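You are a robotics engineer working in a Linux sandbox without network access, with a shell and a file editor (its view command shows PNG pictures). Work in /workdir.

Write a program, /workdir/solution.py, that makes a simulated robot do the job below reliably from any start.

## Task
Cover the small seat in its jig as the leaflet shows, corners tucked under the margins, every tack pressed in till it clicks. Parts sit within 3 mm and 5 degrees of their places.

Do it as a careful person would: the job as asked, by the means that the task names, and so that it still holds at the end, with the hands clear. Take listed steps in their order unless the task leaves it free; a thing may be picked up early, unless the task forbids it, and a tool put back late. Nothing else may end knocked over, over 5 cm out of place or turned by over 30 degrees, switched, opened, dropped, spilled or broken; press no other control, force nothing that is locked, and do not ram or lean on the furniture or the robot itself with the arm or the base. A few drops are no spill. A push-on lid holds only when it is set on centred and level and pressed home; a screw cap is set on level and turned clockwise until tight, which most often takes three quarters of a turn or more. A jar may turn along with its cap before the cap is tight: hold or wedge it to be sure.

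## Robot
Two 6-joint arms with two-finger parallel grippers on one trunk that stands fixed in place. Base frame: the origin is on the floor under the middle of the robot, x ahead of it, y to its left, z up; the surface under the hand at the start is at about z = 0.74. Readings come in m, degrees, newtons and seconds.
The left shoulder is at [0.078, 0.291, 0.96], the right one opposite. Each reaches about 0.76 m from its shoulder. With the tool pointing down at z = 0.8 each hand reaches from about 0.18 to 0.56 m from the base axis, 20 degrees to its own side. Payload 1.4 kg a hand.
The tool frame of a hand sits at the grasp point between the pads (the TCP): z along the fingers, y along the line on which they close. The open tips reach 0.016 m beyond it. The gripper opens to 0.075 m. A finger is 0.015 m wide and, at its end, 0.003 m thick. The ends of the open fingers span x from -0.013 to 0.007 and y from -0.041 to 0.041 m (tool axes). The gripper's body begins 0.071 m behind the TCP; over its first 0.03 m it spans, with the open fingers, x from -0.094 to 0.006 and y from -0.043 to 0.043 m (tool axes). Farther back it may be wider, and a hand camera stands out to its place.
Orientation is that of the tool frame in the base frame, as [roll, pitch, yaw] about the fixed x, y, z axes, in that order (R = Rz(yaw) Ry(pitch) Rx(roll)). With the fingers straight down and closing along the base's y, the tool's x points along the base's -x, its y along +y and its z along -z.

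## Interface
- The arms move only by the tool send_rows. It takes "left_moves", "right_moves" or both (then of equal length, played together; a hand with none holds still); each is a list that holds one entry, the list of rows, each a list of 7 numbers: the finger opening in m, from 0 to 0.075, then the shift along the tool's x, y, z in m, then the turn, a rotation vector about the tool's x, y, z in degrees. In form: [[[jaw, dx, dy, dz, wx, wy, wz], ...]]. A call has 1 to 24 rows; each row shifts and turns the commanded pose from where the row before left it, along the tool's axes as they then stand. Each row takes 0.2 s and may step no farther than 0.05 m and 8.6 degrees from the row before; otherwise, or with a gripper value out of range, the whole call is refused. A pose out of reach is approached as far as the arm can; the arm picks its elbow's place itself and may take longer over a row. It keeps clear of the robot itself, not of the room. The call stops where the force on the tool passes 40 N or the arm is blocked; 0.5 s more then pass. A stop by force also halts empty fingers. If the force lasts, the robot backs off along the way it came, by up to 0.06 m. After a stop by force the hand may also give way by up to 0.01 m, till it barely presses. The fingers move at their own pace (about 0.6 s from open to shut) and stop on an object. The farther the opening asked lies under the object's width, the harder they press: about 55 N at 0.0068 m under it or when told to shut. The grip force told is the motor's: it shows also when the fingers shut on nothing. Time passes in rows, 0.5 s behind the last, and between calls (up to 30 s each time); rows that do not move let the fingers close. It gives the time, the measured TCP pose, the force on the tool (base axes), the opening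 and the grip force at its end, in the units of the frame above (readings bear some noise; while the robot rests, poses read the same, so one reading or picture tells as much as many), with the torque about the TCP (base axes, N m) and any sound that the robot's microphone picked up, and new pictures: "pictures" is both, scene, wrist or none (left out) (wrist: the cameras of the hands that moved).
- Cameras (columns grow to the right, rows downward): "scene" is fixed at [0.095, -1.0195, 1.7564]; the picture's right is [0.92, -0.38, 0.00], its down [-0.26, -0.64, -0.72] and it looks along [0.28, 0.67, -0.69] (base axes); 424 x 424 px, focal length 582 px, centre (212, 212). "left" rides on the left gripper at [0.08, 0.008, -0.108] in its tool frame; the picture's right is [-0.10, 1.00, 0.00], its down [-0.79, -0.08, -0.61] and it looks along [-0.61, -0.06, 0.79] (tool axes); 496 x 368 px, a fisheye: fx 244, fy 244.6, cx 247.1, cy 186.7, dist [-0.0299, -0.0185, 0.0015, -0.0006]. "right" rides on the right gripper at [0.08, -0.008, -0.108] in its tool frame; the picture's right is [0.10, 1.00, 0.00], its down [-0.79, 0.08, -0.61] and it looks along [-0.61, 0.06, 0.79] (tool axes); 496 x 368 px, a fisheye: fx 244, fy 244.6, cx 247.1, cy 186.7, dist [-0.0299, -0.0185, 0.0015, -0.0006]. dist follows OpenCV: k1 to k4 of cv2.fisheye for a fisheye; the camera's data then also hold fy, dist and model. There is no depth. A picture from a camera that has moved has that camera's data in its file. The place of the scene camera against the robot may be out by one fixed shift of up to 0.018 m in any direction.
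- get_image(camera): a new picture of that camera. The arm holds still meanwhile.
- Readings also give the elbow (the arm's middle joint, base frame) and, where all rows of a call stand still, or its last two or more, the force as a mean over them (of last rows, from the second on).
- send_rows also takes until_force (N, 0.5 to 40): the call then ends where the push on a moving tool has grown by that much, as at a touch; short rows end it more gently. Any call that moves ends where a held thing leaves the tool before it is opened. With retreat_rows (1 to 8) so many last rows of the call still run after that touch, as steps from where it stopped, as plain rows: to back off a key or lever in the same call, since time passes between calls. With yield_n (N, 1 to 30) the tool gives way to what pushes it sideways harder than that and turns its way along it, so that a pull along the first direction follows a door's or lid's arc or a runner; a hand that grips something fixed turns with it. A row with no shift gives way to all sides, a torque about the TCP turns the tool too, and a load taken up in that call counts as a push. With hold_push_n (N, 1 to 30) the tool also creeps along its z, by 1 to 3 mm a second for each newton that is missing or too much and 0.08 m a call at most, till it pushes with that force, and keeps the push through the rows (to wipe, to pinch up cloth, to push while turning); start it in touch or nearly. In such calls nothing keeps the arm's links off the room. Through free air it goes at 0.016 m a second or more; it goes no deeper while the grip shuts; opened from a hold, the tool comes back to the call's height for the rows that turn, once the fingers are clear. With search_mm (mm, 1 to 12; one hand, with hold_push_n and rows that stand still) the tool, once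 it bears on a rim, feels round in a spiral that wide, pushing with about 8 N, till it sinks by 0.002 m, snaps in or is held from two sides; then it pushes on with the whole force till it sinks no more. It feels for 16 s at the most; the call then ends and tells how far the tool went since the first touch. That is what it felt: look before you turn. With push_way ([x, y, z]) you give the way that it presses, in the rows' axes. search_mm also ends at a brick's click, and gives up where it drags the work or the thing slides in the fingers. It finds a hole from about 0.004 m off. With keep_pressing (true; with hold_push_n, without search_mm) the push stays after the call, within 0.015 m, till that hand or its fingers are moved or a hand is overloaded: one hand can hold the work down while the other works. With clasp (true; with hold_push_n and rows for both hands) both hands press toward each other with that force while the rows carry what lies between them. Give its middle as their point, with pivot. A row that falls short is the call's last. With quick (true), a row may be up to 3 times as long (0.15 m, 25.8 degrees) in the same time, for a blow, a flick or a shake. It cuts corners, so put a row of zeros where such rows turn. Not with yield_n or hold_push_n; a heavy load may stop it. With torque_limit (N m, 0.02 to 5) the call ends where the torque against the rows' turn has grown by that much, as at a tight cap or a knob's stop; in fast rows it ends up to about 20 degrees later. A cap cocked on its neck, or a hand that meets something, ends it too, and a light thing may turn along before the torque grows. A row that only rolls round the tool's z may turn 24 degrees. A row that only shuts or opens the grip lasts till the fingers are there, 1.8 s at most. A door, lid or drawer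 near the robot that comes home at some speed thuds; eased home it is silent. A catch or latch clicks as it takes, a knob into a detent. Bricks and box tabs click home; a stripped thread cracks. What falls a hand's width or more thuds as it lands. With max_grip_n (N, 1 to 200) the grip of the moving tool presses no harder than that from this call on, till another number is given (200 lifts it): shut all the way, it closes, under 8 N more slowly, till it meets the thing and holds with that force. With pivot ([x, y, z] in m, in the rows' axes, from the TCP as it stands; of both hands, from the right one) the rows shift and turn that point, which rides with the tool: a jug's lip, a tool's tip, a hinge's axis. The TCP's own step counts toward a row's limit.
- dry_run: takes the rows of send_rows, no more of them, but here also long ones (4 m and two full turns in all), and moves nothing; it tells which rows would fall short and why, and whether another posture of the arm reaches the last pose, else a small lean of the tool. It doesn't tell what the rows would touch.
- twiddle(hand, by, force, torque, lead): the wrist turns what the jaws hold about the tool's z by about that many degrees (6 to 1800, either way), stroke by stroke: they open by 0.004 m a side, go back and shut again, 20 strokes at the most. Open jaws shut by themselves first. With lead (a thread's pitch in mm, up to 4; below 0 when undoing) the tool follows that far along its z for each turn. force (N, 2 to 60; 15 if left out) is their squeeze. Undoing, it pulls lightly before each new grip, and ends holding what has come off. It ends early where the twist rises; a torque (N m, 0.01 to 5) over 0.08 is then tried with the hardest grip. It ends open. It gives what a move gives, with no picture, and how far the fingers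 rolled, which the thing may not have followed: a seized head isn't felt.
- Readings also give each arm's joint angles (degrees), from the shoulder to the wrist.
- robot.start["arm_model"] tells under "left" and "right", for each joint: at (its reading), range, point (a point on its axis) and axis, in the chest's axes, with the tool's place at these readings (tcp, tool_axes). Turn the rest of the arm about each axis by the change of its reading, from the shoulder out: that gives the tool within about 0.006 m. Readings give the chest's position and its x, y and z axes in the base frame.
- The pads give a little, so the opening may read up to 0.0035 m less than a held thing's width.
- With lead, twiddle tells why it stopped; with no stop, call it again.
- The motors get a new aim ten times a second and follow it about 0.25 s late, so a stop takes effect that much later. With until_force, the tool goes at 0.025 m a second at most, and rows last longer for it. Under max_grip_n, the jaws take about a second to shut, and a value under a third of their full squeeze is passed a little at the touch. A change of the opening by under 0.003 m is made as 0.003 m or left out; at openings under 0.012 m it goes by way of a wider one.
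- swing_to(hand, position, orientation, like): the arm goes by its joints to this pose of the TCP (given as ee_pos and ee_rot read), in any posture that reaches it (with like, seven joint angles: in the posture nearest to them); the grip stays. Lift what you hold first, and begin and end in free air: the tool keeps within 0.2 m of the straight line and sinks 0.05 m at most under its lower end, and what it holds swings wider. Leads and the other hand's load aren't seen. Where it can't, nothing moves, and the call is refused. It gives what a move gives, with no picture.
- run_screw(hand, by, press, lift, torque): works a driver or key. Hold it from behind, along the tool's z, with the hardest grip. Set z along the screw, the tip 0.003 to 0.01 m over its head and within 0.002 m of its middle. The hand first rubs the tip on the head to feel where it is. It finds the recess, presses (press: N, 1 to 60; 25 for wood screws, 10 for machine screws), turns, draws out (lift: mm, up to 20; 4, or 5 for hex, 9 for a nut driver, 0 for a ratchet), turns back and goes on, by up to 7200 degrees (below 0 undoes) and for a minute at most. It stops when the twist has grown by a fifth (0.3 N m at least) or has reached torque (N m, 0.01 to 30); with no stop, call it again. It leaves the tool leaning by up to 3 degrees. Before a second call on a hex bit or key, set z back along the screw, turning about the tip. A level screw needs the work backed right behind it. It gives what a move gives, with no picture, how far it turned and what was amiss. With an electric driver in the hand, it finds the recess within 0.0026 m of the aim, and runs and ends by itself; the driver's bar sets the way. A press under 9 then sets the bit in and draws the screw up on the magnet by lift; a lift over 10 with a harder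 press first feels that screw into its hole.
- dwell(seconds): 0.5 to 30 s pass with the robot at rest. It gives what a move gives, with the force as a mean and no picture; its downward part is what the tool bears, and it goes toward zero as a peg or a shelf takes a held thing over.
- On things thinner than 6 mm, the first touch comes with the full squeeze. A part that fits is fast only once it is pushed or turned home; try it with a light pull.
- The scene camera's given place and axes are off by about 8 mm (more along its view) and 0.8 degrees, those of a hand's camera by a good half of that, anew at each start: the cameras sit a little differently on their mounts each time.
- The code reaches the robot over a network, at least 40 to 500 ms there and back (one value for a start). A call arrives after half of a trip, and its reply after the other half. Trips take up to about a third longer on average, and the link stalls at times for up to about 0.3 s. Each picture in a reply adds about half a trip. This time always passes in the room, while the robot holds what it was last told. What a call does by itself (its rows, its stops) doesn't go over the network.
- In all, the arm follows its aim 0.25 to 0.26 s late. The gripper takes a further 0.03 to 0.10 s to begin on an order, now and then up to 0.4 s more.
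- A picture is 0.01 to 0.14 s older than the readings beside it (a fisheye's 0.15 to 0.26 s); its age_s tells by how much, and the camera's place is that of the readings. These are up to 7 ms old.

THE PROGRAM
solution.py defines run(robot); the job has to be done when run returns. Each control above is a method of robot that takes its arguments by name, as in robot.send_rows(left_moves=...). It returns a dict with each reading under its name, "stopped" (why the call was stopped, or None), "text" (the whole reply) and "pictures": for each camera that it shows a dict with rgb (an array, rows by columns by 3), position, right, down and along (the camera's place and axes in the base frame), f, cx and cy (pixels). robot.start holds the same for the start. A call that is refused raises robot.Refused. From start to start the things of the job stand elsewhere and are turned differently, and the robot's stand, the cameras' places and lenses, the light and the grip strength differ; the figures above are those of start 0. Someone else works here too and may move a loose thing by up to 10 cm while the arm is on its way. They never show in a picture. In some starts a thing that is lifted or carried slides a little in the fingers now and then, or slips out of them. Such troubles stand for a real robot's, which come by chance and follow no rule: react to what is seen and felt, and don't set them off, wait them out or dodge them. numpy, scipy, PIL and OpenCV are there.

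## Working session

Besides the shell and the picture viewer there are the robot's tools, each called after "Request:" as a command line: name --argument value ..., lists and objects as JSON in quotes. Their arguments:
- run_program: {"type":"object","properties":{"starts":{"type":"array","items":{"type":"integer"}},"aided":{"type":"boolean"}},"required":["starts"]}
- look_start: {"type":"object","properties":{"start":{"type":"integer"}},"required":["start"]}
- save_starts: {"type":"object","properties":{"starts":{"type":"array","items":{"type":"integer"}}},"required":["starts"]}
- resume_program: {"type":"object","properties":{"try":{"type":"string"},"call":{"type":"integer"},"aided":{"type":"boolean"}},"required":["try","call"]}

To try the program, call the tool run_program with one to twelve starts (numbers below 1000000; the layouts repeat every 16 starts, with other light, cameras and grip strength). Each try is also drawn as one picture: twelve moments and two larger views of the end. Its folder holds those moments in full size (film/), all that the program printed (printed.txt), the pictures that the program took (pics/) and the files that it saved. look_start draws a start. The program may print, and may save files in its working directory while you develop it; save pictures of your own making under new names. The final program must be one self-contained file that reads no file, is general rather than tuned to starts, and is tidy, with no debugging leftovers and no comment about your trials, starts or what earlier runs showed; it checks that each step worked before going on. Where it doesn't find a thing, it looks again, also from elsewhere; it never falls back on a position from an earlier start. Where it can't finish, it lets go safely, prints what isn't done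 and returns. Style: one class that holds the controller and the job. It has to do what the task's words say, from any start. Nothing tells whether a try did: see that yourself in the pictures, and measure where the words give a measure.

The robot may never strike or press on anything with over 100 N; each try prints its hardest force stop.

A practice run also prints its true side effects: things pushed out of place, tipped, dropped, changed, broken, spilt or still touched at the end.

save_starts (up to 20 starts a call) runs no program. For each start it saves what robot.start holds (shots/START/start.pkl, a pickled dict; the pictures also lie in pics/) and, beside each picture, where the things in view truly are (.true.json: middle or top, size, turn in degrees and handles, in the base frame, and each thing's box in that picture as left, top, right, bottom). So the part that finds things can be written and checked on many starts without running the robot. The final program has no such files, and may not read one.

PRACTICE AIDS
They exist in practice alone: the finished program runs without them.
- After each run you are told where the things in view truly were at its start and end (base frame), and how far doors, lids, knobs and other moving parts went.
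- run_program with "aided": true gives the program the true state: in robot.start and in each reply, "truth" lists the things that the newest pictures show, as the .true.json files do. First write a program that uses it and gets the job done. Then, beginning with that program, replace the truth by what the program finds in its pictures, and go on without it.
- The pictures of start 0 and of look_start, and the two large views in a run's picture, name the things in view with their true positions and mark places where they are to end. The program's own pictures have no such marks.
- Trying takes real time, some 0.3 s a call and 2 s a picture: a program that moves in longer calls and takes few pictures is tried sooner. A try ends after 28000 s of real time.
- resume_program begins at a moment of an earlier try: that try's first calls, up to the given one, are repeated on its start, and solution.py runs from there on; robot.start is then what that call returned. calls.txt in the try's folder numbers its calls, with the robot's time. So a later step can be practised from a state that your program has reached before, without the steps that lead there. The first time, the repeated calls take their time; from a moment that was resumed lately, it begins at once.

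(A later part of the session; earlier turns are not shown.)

```bash
cd /workdir && sed -n 1,520p core.py
```

```text
from itertools import chain, islice, product, tee
from types import SimpleNamespace as Bag

import cv2
import numpy as np
from scipy.linalg import block_diag, solve_triangular
from scipy.ndimage import distance_transform_cdt
from scipy.spatial.transform import Rotation

SIDES = ('left', 'right')
JOINTS = [0, 1, 3, 4, 5, 6]
UP = np.array([0., 0., 1.])
SHELF = np.array([0.175, 0., 0.852])

# The jig's frame: origin on the mat under the middle of the seat, x away from the robot, z up.
RACK_HOLES = np.array([(-0.145, s * 0.305 + k * 0.045, 0.015) for s in (1, -1) for k in range(-2, 3)])
PLY_HOLES = np.array([(s * 0.076, k * 0.06, 0.) for s in (1, -1) for k in (-1, 0, 1)]
                     + [(s * 0.03, k * 0.101, 0.) for s in (1, -1) for k in (1, -1)])

FINGER_HOLES = np.array([(0., 0.029, 0.), (0., -0.029, 0.)])
FINGER_HOLE_RADIUS, EYELET_OUT, FLAP_LENGTH = 0.016, 0.0205, 0.035
# An eyelet's brass rim and its bore; where the brass glints as white as the linen, only the bore shows.
EYELET_RADII = (0.0057, 0.0035)
LEANS = np.array(list(product((-16, -8, 0, 8, 16), (-21, -14, -7, 0, 7, 14, 21))))
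SLAB_CORNERS = np.array([(i * 0.094, k * 0.119, 0.) for i in (1, -1) for k in (1, -1)])
CIRCLE = np.array([(np.cos(a), np.sin(a)) for a in np.arange(32) * np.pi / 16])
TABLE, TABLE_EDGE, TABLE_END, MAT_FRONT, MAT_BACK, MAT_SIDE = -0.012, -0.236, -0.495, -0.21, 0.15, 0.44
FIXTURES = [(TABLE_EDGE, 1, TABLE_END, 1, -1, TABLE), (MAT_FRONT, MAT_BACK, -MAT_SIDE, MAT_SIDE, -1, 0),
            (-0.157, -0.133, 0.1925, 0.4175, -1, 0.015), (-0.157, -0.133, -0.4175, -0.1925, -1, 0.015),
            (0.16, 1, -0.22, 0.22, -1, 0.06), (0.185, 1, -0.22, 0.22, -1, 0.14), (0.22, 1, -0.22, 0.22, -1, 0.32),
            *((-x, x, -y, y, -1, 0.046) for x, y in ((0.1, 0.1), (0.092, 0.108), (0.084, 0.116), (0.076, 0.125))),
            *((-0.112, 0.112, y - 0.019, y + 0.019, -1, 0.018) for y in (0.077, -0.077)),
            *((x - 0.018, x + 0.018, -0.137, 0.137, -1, 0.018) for x in (0.052, -0.052)),
            *((x - 0.008, x + 0.008, y - 0.11, y + 0.11, -1, 0.008) for x in (-0.035, 0.085) for y in (0.305, -0.305))]
MAT_COLOUR = np.array([74., 90., 78.], np.float32)
HEAD_RADIUS, HEAD_HALF, PIN_RADIUS, PIN_END = 0.008, 0.004, 0.0018, 0.018
GRIP_WIDTHS = {'head': 0.015, 'pin': 0.0028, 'ends': 0.021}
STEEP, CARRY, RIM, TACK_TOP = 33, 0.098, 0.046, 0.058
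TACK_GROUNDS = [(-0.14, 0.09), (-0.14, 0.27), (-0.14, 0.44), (0.02, 0.42), (0.02, 0.22), (0., 0.04), (-0.1, 0.57)]
SURVEY = [(-0.05, 0.3, 0.13, 0, 5), (-0.12, 0.3, 0.09, 0, 0), (-0.11, 0.28, 0.1, 60, 10), (-0.11, 0.3, 0.1, -70, 5),
          (-0.03, 0.305, 0.1, 0, 25), (-0.13, 0.22, 0.09, -20, -15), (-0.1, 0.16, 0.14, -50, 10),
          (-0.08, 0.08, 0.16, -35, 25), (-0.03, 0.04, 0.14, -25, 38)]
PITCHES = (0, 15, -15, 30, -30, 40, 47)
SWEEP_PITCHES = (-25, -12, 0, 12, 24, 34, 42, 48, 53)
FEELERS = 0.001 * np.array([(0, 0), (2.5, 0), (-2.5, 0), (0, 2.5), (0, -2.5), (5, 0), (-5, 0)])
RUN_UPS = 0.001 * np.array([(9, 0), (12, -2), (15, 2), (19, -3), (24, 0)])
FINGERTIP = np.array([0.005, 0., 0.0165])
# The ply's circling descent drags the foam back and to the left, so the middle of the two is this far from the ply's.
DRAG = np.array([0.0006, 0.0005, 0.])

# A finger's outline in the tool's axes: x, z and its thickness there.
FINGER = np.array([(0.006, -0.051, 0.023), (0.006, -0.03, 0.014), (0.006, -0.015, 0.008), (0.006, -0.006, 0.006),
                   (0.006, 0., 0.0045), (0.006, 0.005, 0.0037), (0.006, 0.01, 0.003), (0.006, 0.0145, 0.0025),
                   (0.002, 0.0165, 0.0025), (-0.004, 0.0165, 0.0025), (-0.009, 0.014, 0.0025), (-0.013, 0.011, 0.003),
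                   (-0.018, 0.007, 0.0035), (-0.024, 0.002, 0.0045), (-0.033, -0.005, 0.006), (-0.048, -0.017, 0.009),
                   (-0.07, -0.034, 0.016), (-0.092, -0.051, 0.023)])
SHUT_FINGERS = np.vstack([np.linspace(a, b, 6)[:, [0, 2, 1]] * [1, side, 1] for a, b in zip(FINGER, FINGER[1:])
                          for side in (1, -1)])
# Balls (x, y, z, radius) that cover the rest of the hand: the rail, the motor, the wrist and the camera.
HAND = np.array([(x, y, -0.08, 0.02) for x in (-0.012, -0.044, -0.078) for y in (-0.032, 0, 0.032)]
                + [(-0.044, 0, -0.125, 0.036), (-0.044, 0, -0.19, 0.055), (0.086, 0, -0.117, 0.012)]
                + [(x, 0, -0.12, 0.008) for x in (0.01, 0.035, 0.06)])

# An arm's errors: joint zeros, camera shift and turn, base shift and tilt, sag, link lengths, play, lens.
ZERO, SHIFT, TURN, BASE, TILT, SAG, LINK, PLAY, LENS = (
    slice(a, b) for a, b in zip((0, 6, 9, 12, 15, 17, 21, 23, 26), (6, 9, 12, 15, 17, 21, 23, 26, 29)))
ARM_PRIOR = np.r_[np.zeros(17), np.radians([0.03, 0.1, 0.8, 0.8]), 0, 0, np.radians([0.11, 0.04, 0.04]), 0, 0.5, 0.5]
ARM_SPREAD = np.r_[np.radians([2, 1, 1, 1.5, 1.5, 4]), 0.005, 0.003, 0.006, np.radians([0.4] * 3), [0.015] * 3,
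                   np.radians([1, 1]), np.radians([0.08, 0.12, 0.4, 1]), 0.001, 0.001, np.radians([0.05] * 3),
                   0.002, 0.4, 0.4]
QUIVER = np.radians([1.8, 2.4, 1.2])
SLACK = np.radians([0.06, 0.04, 0.05, 0.1, 0.08, 0.08])


def unit(v):
    v = np.asarray(v, float)
    return v / np.linalg.norm(v, axis=-1, keepdims=True)


def skew(v):
    return np.array([[0, -v[2], v[1]], [v[2], 0, -v[0]], [-v[1], v[0], 0]])


def turn(v):
    """The rotation matrix of a rotation vector."""
    return cv2.Rodrigues(np.asarray(v, float))[0]


def rotvec(rot):
    return Rotation.from_matrix(rot).as_rotvec()


def squared(rot):
    u, _, v = np.linalg.svd(rot)
    return u @ v


def about_z(degrees):
    return turn(UP * np.radians(degrees))


def wrap(degrees):
    return (degrees + 180) % 360 - 180


def bearing(v):
    return np.degrees(np.arctan2(v[1], v[0]))


def attitude(yaw=0., pitch=0., roll=0.):
    """A tool that faces along yaw, its fingers swung forward by pitch and to the right by roll."""
    return (about_z(yaw) @ turn([-np.radians(roll), 0, 0]) @ turn([0, -np.radians(pitch), 0])
            @ np.diag([-1., 1., -1.]))


def forward(arm, q):
    """Tool place and axes, joint points and joint axes at the joint angles q (radians)."""
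    rot, shift, points, axes = np.eye(3), np.zeros(3), [], []
    for point, axis, angle in zip(arm.points, arm.axes, q - arm.q0):
        points.append(rot @ point + shift)
        axes.append(rot @ axis)
        rot = rot @ turn(axis * angle)
        shift = points[-1] - rot @ point
    return rot @ arm.tcp + shift, rot @ arm.tool, np.array(points), np.array(axes)


def inverse(arm, pos, rot, q):
    """Joint angles near q for a tool pose, or None."""
    last = np.inf
    for _ in range(40):
        p, r, points, axes = forward(arm, q)
        miss = np.r_[pos - p, 0.2 * rotvec(rot @ r.T)]
        size = np.linalg.norm(miss)
        if size < 2e-5:
            return q
        if abs(last - size) < 1e-5:
            break
        last = size
        jac = np.vstack([np.cross(axes, p - points).T, 0.2 * axes.T])
        step = np.linalg.solve(jac.T @ jac + 1e-6 * np.eye(6), jac.T @ miss)
        q = np.clip(q + step * min(1, 0.5 / np.abs(step).max()), arm.low, arm.high)
    return None


def weight_torques(rot, points, axes):
    """About what the arm's own weight puts on joints two to five."""
    masses = [((points[1] + points[2]) / 2, 1.3), ((points[2] + points[3]) / 2, 1.0), (points[3], 0.4),
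              (points[4], 0.4), (points[5] + 0.03 * rot[:, 2], 0.7)]
    torques = []
    for j in range(1, 5):
        lever = sum(mass * (place - points[j]) for place, mass in masses[j - 1:])
        torques.append(9.81 * (axes[j, 1] * lever[0] - axes[j, 0] * lever[1]))
    return np.array(torques)


def to_pixels(lens, points):
    """Pixels of points that are given in the camera's axes."""
    r = np.hypot(points[..., 0], points[..., 1]) + 1e-12
    angle = np.arctan2(r, points[..., 2])
    if lens.dist is None:
        bent = np.tan(np.minimum(angle, 1.5))
    else:
        bent = angle * np.polyval(np.r_[lens.dist[::-1], 1], np.minimum(angle, 1.6) ** 2)
    return points[..., :2] * (bent / r)[..., None] * lens.focal + lens.centre


def to_rays(lens, pixels):
    m = (np.asarray(pixels, float) - lens.centre) / lens.focal
    bent = np.linalg.norm(m, axis=-1) + 1e-12
    angle = np.arctan(bent)
    if lens.dist is not None:
        for _ in range(8):
            angle = bent / np.polyval(np.r_[lens.dist[::-1], 1], angle ** 2)
    return np.concatenate([m * (np.sin(angle) / bent)[..., None], np.cos(angle)[..., None]], -1)


def project(view, points):
    return to_pixels(view.lens, (np.asarray(points, float) - view.pos) @ view.rot)


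def on_level(view, pixels, z):
    rays = to_rays(view.lens, pixels) @ view.rot.T
    return view.pos + rays * ((z - view.pos[2]) / np.minimum(rays[..., 2], -1e-6))[..., None]


def sample(image, pixels):
    flat = np.asarray(pixels, np.float32).reshape(-1, 2)
    grid = np.resize(flat, (-(-len(flat) // 1024), 1024, 2))
    values = cv2.remap(image, grid, None, cv2.INTER_LINEAR)
    return values.reshape(-1, *image.shape[2:])[:len(flat)].reshape(*np.shape(pixels)[:-1], *image.shape[2:])


def mat_colour(rgb, last):
    """The mat's colour in a picture: at first the greenest common dark colour, later what is near the last one."""
    colours = cv2.GaussianBlur(rgb, (0, 0), 1)[::3, ::3].reshape(-1, 3) + 0.1
    colours = colours[(colours[:, 1] > 35) & (colours[:, 1] < 165)]
    hues, hue = np.log(colours[:, ::2] / colours[:, 1:2]), np.log(last[::2] / last[1])
    if last is MAT_COLOUR:
        greenness = np.exp(-np.maximum(hues.sum(1), -0.33) / 0.06)
        counts = np.histogram2d(*hues.T, bins=38, range=[(-0.4, -0.02)] * 2, weights=greenness)[0]
        hue = 0.01 * np.array(np.unravel_index(cv2.GaussianBlur(counts, (0, 0), 2).argmax(), counts.shape)) - 0.395
    near = np.linalg.norm(hues - hue, axis=1) < 0.06
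    return np.median(colours[near], 0) if near.sum() > 600 else last


def balanced(rgb, mat):
    """A picture with the camera's cast and brightness taken out, and the red of what is overexposed made up."""
    blown = ramp(rgb[..., 0] / np.percentile(rgb[..., 0], 99.5), 0.9, 0.95)
    red, green, blue = np.moveaxis(rgb * MAT_COLOUR / mat, -1, 0)
    red = red + blown * np.maximum((1.02 + 0.18 * ramp(green / (blue + 1), 1.37, 1.43)) * green - red, 0)
    return np.dstack([red, green, blue]).astype(np.float32)


def wood_holes(rgb):
    """Middles of the small dark spots that have wood all round."""
    red = rgb[..., 0]
    ground = cv2.blur(cv2.morphologyEx(rgb, cv2.MORPH_CLOSE, cv2.getStructuringElement(cv2.MORPH_ELLIPSE, (17, 17))),
                      (5, 5))
    woody = (ground[..., 0] > 1.1 * ground[..., 1]) & (ground[..., 1] > 1.15 * ground[..., 2]) & (ground[..., 0] > 40)
    count, labels, boxes, _ = cv2.connectedComponentsWithStats(((red < 0.7 * ground[..., 0]) & woody).astype(np.uint8))
    found = []
    for i in range(1, count):
        x, y, w, h, area = boxes[i]
        if area < 3 or max(w, h) > 18 or min(x, y, red.shape[1] - x - w, red.shape[0] - y - h) < 4:
            continue
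        window = np.s_[y - 3:y + h + 3, x - 3:x + w + 3]
        spot = (labels[window] == i).astype(np.uint8)
        inner = cv2.dilate(spot, np.ones((3, 3)))
        ring = rgb[window][cv2.dilate(spot, np.ones((5, 5))) > inner]
        level = np.median(ring[:, 0]) + 1e-6
        wood = (ring[:, 0] > 1.08 * ring[:, 1]) & (ring[:, 1] > 1.12 * ring[:, 2])
        weight = np.clip(0.92 - red[window] / level, 0, 0.45) * inner
        if wood.mean() > 0.95 and ring[:, 0].min() > 0.7 * level and weight.sum() > 1:
            rows, columns = np.mgrid[window]
            found.append([(weight * columns).sum() / weight.sum(), (weight * rows).sum() / weight.sum()])
    return np.array(found).reshape(-1, 2)


def match_pattern(pattern, seen, turns, reach, tolerance):
    """Lay a flat pattern on seen points: (score, pairs, turn, shift) of the best fit."""
    best = (0, [], 0, np.zeros(2))
    middle = pattern.mean(0)
    for angle in turns if len(seen) else ():
        turned = (pattern - middle) @ about_z(angle)[:2, :2].T + middle
        offsets = seen[None] - turned[:, None]
        shifts = offsets.reshape(-1, 2)
        shifts = shifts[np.linalg.norm(shifts, axis=1) < reach]
        if not len(shifts):
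            continue
        gaps = np.linalg.norm(offsets[None] - shifts[:, None, None], axis=-1)
        scores = np.clip(1 - (gaps.min(2) / tolerance) ** 2, 0, 1).sum(1) - 0.3 * np.linalg.norm(shifts, axis=1) / reach
        k = scores.argmax()
        if scores[k] > best[0]:
            pairs = [(i, row.argmin()) for i, row in enumerate(gaps[k]) if row.min() < tolerance]
            best = (scores[k], pairs, angle, shifts[k])
    return best


def ramp(values, low, high):
    return np.clip((values - low) / (high - low), 0, 1)


def streaks(layer):
    """By what share thin things in a layer of a picture are brighter than what is round them."""
    ground = cv2.morphologyEx(layer, cv2.MORPH_OPEN, np.ones((9, 9)))
    return (layer - ground) / (ground + 25)


def looks_like(stuff, view, rgb):
    """From 0 to 1, how well colours of a picture fit foam, ply or linen. Overexposed foam loses its yellow."""
    red, green, blue = np.moveaxis(np.log(rgb + 4), -1, 0)
    if stuff == 'foam':
        yellow = np.maximum(ramp(green - blue, 0.11, 0.19), ramp(rgb[..., 1] / view.brightest, 0.92, 0.96))
        return yellow * ramp(np.abs(red - green), 0.17, 0.12) * ramp(green, 3.1, 3.5)
    if stuff == 'ply':
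        return ramp(red - blue, 0.36, 0.5) * ramp(red - green, 0.08, 0.14) * ramp(red, 3.7, 4.1)
    return ramp(np.abs(red - blue), 0.42, 0.3) * ramp(red - green, -0.15, -0.1) * ramp(green, 3.7, 4.1)


def ring_map(view, centre, axes, radius, reach, stuff):
    """Places in a plane round a centre, and how much each looks like the middle of a round opening in some stuff."""
    size = int(8 * reach / radius) + 1
    places = centre + np.mgrid[-size - 10:size + 11, -size - 10:size + 11].transpose(1, 2, 0) @ axes * radius / 8
    pixels = project(view, places)
    rgb, free = sample(view.rgb, pixels), sample(view.free, pixels)
    colour, weight = np.log(rgb + 10), looks_like(stuff, view, rgb) * free
    total = 0
    for way in CIRCLE:
        inner, outer = (np.s_[i:i + 2 * size + 1, k:k + 2 * size + 1]
                        for i, k in (10 + np.round(r * way).astype(int) for r in (6.3, 9.9)))
        total += weight[outer] * free[inner] * np.tanh(np.linalg.norm(colour[outer] - colour[inner], axis=-1) / 0.35)
    return places[10:-10, 10:-10].reshape(-1, 3), cv2.blur(total / len(CIRCLE), (2, 2)).ravel()


def ring_middle(view, centre, axes, radius):
    """The exact middle of a round edge and the share of it that shows."""
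    radii = radius * np.linspace(0.6, 1.4, 33)
    middles = (radii[1:] + radii[:-1]) / 2
    for width in (0.3, 0.2, 0.2):
        pixels = project(view, centre + radii[:, None, None] * (CIRCLE @ axes))
        rgb = sample(view.rgb, pixels)
        likely = np.exp(-((middles / radius - 1) / width) ** 2 / 2)
        slopes = np.linalg.norm(np.diff(rgb, axis=0), axis=-1) * likely[:, None]
        edges = middles @ slopes ** 4 / ((slopes ** 4).sum(0) + 1e-9) - radius
        shows = sample(view.free, pixels[8:-8]).all(0) & (slopes.sum(0) > 0.1 * np.linalg.norm(rgb[-1], axis=-1))
        weights, design = 1. * shows, np.c_[CIRCLE, np.ones(len(CIRCLE))]
        for _ in range(4):
            weighted = design.T * weights
            fit = np.linalg.solve(weighted @ design + np.diag([0.01, 0.01, 3]), weighted @ edges)
            weights = shows / (1 + ((edges - design @ fit) / 0.0005) ** 2)
        centre = centre + fit[:2] @ axes
    return centre, weights.mean()


def hole_pair(view, rough, lean):
    """The middles of a slab's finger holes if it leans by so many degrees about x and y, and how well that fits."""
    tilt = turn(np.radians([*lean, 0]))
    rays, middle = rough - view.pos, rough.mean(0) - view.pos
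    ends, shares = zip(*(ring_middle(view, view.pos + ray * (middle @ tilt[:, 2]) / (ray @ tilt[:, 2]), tilt.T[:2],
                                     FINGER_HOLE_RADIUS) for ray in rays))
    scale = 0.058 / (np.linalg.norm(ends[0] - ends[1]) + 1e-6)
    return Bag(ends=view.pos + scale * (ends - view.pos), lean=lean, tilt=tilt,
               score=np.mean(shares) - abs(scale - 1) - 0.003 * np.linalg.norm(lean) - 0.04 * lean.any())


def outline_fit(view, slab, pos, rot):
    """Correct a held slab's pose by its outline in a picture; None if too little of the outline fits.

    Foam that gives in the pinch grows narrower as a whole, about as much as the fingers close.
    """
    narrowed = min(view.width / slab.unsquashed, 1)
    stuff = looks_like(slab.name, view, cv2.GaussianBlur(view.rgb, (0, 0), 0.7)).astype(np.float32)
    sides = [(way, half, length) for way, half, length in zip(np.eye(3)[:2], slab.half, slab.half[::-1] - 0.03)]
    outward = np.array([sign * way for way, _, _ in sides for sign in (1, -1) for _ in range(15)])
    edges = np.array([sign * half * way + along * np.cross(UP, way) for way, half, length in sides for sign in (1, -1)
                      for along in np.linspace(-length, length, 15)])
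    fit = np.zeros(7)
    for reach in (40, 30, 18, 10, 6, 6):
        spread = 0.001 * np.r_[[4, 0.01, 1, 0.1, 100, 0.1] if reach > 10 else [4, 1, 2, 5, 100, 10],
                               50 if narrowed < 1 else 0.1]
        middle, axes = pos + fit[:3], turn(fit[3:6]) @ rot
        faced = ((axes.T @ (view.pos - middle) - edges) * outward).sum(1) > 0
        points = middle + (edges * [1, narrowed + fit[6], 1] - np.outer(faced, slab.thickness * UP)) @ axes.T
        pixels = project(view, points)
        slopes = np.stack([project(view, points + step) - pixels for step in 1e-6 * np.eye(3)], -1) / 1e-6
        normals = unit(np.einsum('nij,nj->ni', slopes, np.cross(UP, outward) @ axes.T))[:, ::-1] * [1, -1]
        normals *= np.sign(((pixels - project(view, middle)) * normals).sum(1))[:, None]
        steps = np.arange(-reach - 3, reach + 3.1, 0.5)
        lines = pixels[:, None] + steps[:, None] * normals[:, None]
        values, free = sample(stuff, lines), sample(view.free, lines)
        falls = (values[:, :-8] - values[:, 8:]) * free[:, :-8] * free[:, 8:]
        falls = cv2.blur(falls, (7, 1)) * (1 - 0.3 * np.abs(steps[4:-4]) / reach)
        pulls = np.einsum('ni,nij->nj', normals, slopes)
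        jac = np.c_[pulls, np.cross(points - middle, pulls), edges[:, 1] * (pulls @ axes[:, 1])]
        miss, step = steps[4:-4][falls.argmax(1)], np.zeros(7)
        for blur in (reach, reach / 3, reach / 6):
            weights = (falls.max(1) > 0.4) / (1 + ((miss - jac @ step) / blur) ** 2) ** 2
            normal = (jac.T * weights) @ jac + np.diag(spread ** -2.)
            step = np.linalg.solve(normal, (jac.T * weights) @ miss - fit / spread ** 2)
        fit += step
    return (pos + fit[:3], turn(fit[3:6]) @ rot) if weights.sum() > 15 else None


def hand_balls(jaw):
    """The hand as balls (x, y, z, radius) in the tool's axes."""
    x, z, thickness = FINGER.T
    return np.vstack([np.c_[x, side * (jaw / 2 + part * thickness), z, 0 * z] for side in (1, -1) for part in (0, 1)]
                     + [HAND])


def slab_hold(pitch, roll, depth):
    """The tool's pose over the middle of a slab's top that has the fingertips in the middle of its holes."""
    rot = attitude(0, pitch, roll)
    outline = FINGER[:, :2] @ rot[:, ::2].T
    rim = outline[:, 2].min() + depth
    lowest = outline[:, 2].argmin()
    ends = [[np.interp(rim, half[:, 2], half[:, k]) for k in range(3)]
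            for half in (outline[lowest:], outline[lowest::-1])]
    return -np.mean(ends, 0), rot


def bounds(points, margin):
    """The box under and round some points."""
    low, high = np.min(points, 0) - margin, np.max(points, 0) + margin
    return low[0], high[0], low[1], high[1], -1, high[2]


def box_gaps(points, boxes):
    """Distances from points to boxes (x, x, y, y, z, z); below zero inside."""
    outside = np.maximum(boxes[:, 0::2] - points[:, None], points[:, None] - boxes[:, 1::2])
    return np.linalg.norm(np.maximum(outside, 0), axis=-1) + np.minimum(outside.max(-1), 0)


def over_mat(points, margin=0.):
    return (points[..., 0] > MAT_FRONT - margin) & (np.abs(points[..., 1]) < MAT_SIDE + margin)


def tack_gaps(points, tack):
    along = (points - tack.head) @ tack.axis
    across = np.linalg.norm(points - tack.head - along[:, None] * tack.axis, axis=1)
    outside = np.c_[np.abs(along) - HEAD_HALF, across - HEAD_RADIUS]
    head = np.linalg.norm(np.maximum(outside, 0), axis=1) + np.minimum(outside.max(1), 0)
    return np.minimum(head, np.hypot(along - np.clip(along, 0, PIN_END - PIN_RADIUS), across) - PIN_RADIUS)


def tack_extent(axis, way):
    """How far a tack reaches from the middle of its head along a direction."""
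    share = axis @ way
    return max(HEAD_HALF * abs(share) + HEAD_RADIUS * np.sqrt(max(1 - share ** 2, 0)), PIN_END * share)


def finger_extent(rot, way):
    """How far the fingers reach from the tool's point along a direction."""
    return (FINGER[:, :2] @ (way @ rot)[::2]).max()


def tack_axis(yaw, rise):
    yaw, rise = np.radians(yaw), np.radians(rise)
    return np.stack([np.cos(yaw) * np.cos(rise), np.sin(yaw) * np.cos(rise), np.sin(rise) + 0 * yaw], -1)


def lay_pitches(held):
    """The pitches of the hand at which a held tack lies about level, the best first."""
    rises = {pitch: np.degrees(np.arcsin((attitude(0, pitch) @ held.axis)[2])) for pitch in PITCHES}
    return sorted((pitch for pitch in PITCHES if -15 < rises[pitch] < 22), key=lambda pitch: abs(rises[pitch]) // 5)


def tack_match(patch, heads, axes):
    """How much of a patch each tack pose (the head's middle, the way of the pin) explains; about 1 at best."""
    offsets = heads - patch.eye
    scale = (patch.distance / (offsets @ patch.ray))[:, None]
    spots = (patch.grid[None] - (offsets @ patch.plane.T * scale)[:, None]) / scale[..., None]
    flat = axes @ patch.plane.T + 1e-9
    side_on, facing = np.linalg.norm(flat, axis=1)[:, None], -(axes @ patch.ray)[:, None]
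    flat = flat / side_on
    along = spots[..., 0] * flat[:, :1] + spots[..., 1] * flat[:, 1:]
    across = np.abs(spots[..., 1] * flat[:, :1] - spots[..., 0] * flat[:, 1:])
    bulge = np.abs(facing) * np.sqrt(np.maximum(HEAD_RADIUS ** 2 - across ** 2, 0))
    head = ramp(np.maximum(across - HEAD_RADIUS, np.abs(along) - HEAD_HALF * side_on - bulge), 0.0007, -0.0007)
    nearest = np.clip(along, HEAD_HALF * side_on, (PIN_END - PIN_RADIUS) * side_on)
    pin = ramp(np.hypot(along - nearest, across) - PIN_RADIUS, 0.0007, -0.0007)
    pin = pin * (1 - head * (facing < 0))
    return (head * (1 - pin)) @ patch.head + pin @ patch.pin


def make_flap(name, pivot, inward, half):
    """A piece of linen that turns about a level line: upright at 0 degrees, folded in at 90."""
    pivot, inward = np.array(pivot, float), unit(inward)
    axis = np.cross(UP, inward)
    holes = np.flatnonzero((PLY_HOLES - pivot) @ inward < 0.021)
    eyelets = np.outer(PLY_HOLES[holes] @ axis, axis) + EYELET_OUT * UP
    return Bag(name=name, pivot=pivot, inward=inward, axis=axis, half=half, holes=holes, eyelets=eyelets, part=None,
               tries=0)


class Trouble(Exception):
    """A step that didn't work."""


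class SeatCoverer:
    def __init__(self, robot):
        self.robot = robot
        self.reply = robot.start
        self.arms = {side: self.make_arm(side, k) for k, side in enumerate(SIDES)}
        self.origin, self.heading = np.array([0.5, 0., 0.752]), np.eye(3)
        self.prior, spread = np.tile(ARM_PRIOR, 2), np.tile(ARM_SPREAD, 2)
        self.fit = self.prior.copy()
        self.covariance, self.sureness = np.diag(spread ** 2), np.diag(spread ** -2.)
        self.sightings, self.tacks, self.phantoms, self.active = [], [], [], None
        self.holes = ['empty'] * len(PLY_HOLES)
        self.misses, self.presses = np.zeros((2, len(PLY_HOLES)))
        self.floor = 0.004
        self.boxes = {'anything': [(-0.25, 1, -1, 1, -1, 0.12)]}
        self.foam = Bag(name='foam', part=None, home=np.array([0.025, 0.305, 0.038]), seated=0.034, thickness=0.03,
                        half=np.array([0.091, 0.1175]), depth=0.014, squeeze=12, unsquashed=0.0285, drop=0.016,
                        halfway=np.array([0.007, 0.272, 0.008]))
        self.ply = Bag(name='ply', part=None, home=np.array([0.025, -0.305, 0.017]), seated=0.043, thickness=0.009,
                       half=np.array([0.0935, 0.119]), depth=0.012, squeeze=35, unsquashed=0.015, drop=0.,
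                       halfway=np.array([0.007, -0.272, 0.008]), covered=False)
        self.corners = [make_flap(f'{x} {y} corner', (i * 0.085, k * 0.11, 0.044), (-i, -k, 0), 0.01)
                        for x, i in (('back', 1), ('front', -1)) for y, k in (('left', 1), ('right', -1))]
        self.margins = [make_flap('back margin', (0.0965, 0, 0.046), (-1, 0, 0), 0.095),
                        make_flap('left margin', (0, 0.1215, 0.046), (0, -1, 0), 0.07),
                        make_flap('right margin', (0, -0.1215, 0.046), (0, 1, 0), 0.07),
                        make_flap('front margin', (-0.0965, 0, 0.046), (1, 0, 0), 0.095)]
        self.take(robot.start)
        for arm in self.arms.values():
            arm.aim = arm.now.pos, arm.now.rot

    # ---------------------------------------------------------------- the arms and their errors

    def make_arm(self, side, index):
        start = self.robot.start
        model, picture = start['arm_model'][side], start['pictures'][side]
        chest, axes = np.array(start['chest position']), np.array(start['chest axes']).T
        limits = np.radians(model['range'])[JOINTS]
        arm = Bag(side=side, params=slice(index * len(ARM_PRIOR), (index + 1) * len(ARM_PRIOR)),
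                  q0=np.radians(model['at'])[JOINTS], low=limits[:, 0] + 0.03, high=limits[:, 1] - 0.03,
                  points=np.array(model['point'])[JOINTS] @ axes.T + chest,
                  axes=unit(np.array(model['axis'])[JOINTS] @ axes.T), tcp=axes @ model['tcp'] + chest,
                  tool=squared(axes @ np.array(model['tool_axes']).T), now=None, slack=np.zeros(6), slack_at=None,
                  jaw=min(0.075, start[side + '_width']), held=None,
                  mat=mat_colour(picture['rgb'].astype(np.float32), MAT_COLOUR))
        arm.low[2] = np.radians(21)
        rot = Rotation.from_euler('xyz', start[side + '_ee_rot'], degrees=True).as_matrix()
        arm.camera_pos = rot.T @ (picture['position'] - np.array(start[side + '_ee_pos']))
        arm.camera_rot = rot.T @ squared(np.array([picture[k] for k in ('right', 'down', 'along')]).T)
        arm.lens = Bag(focal=np.array([picture['f'], picture['fy']]), centre=np.array([picture['cx'], picture['cy']]),
                       dist=np.array(picture['dist']))
        return arm

    def take(self, reply):
        """Keep the readings of a reply. A snap or a pop comes from the tack nearest to the working hand."""
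        self.reply = reply
        for side, arm in self.arms.items():
            q = np.radians(reply[side + '_joint angles'])[JOINTS]
            lag = np.zeros(6) if arm.now is None else np.clip(arm.now.lag + (q - arm.now.q) / np.radians(0.15), -1, 1)
            arm.now = Bag(q=q, lag=lag, pos=np.array(reply[side + '_ee_pos']),
                          rot=Rotation.from_euler('xyz', reply[side + '_ee_rot'], degrees=True).as_matrix())
            arm.width = reply[side + '_width']
```

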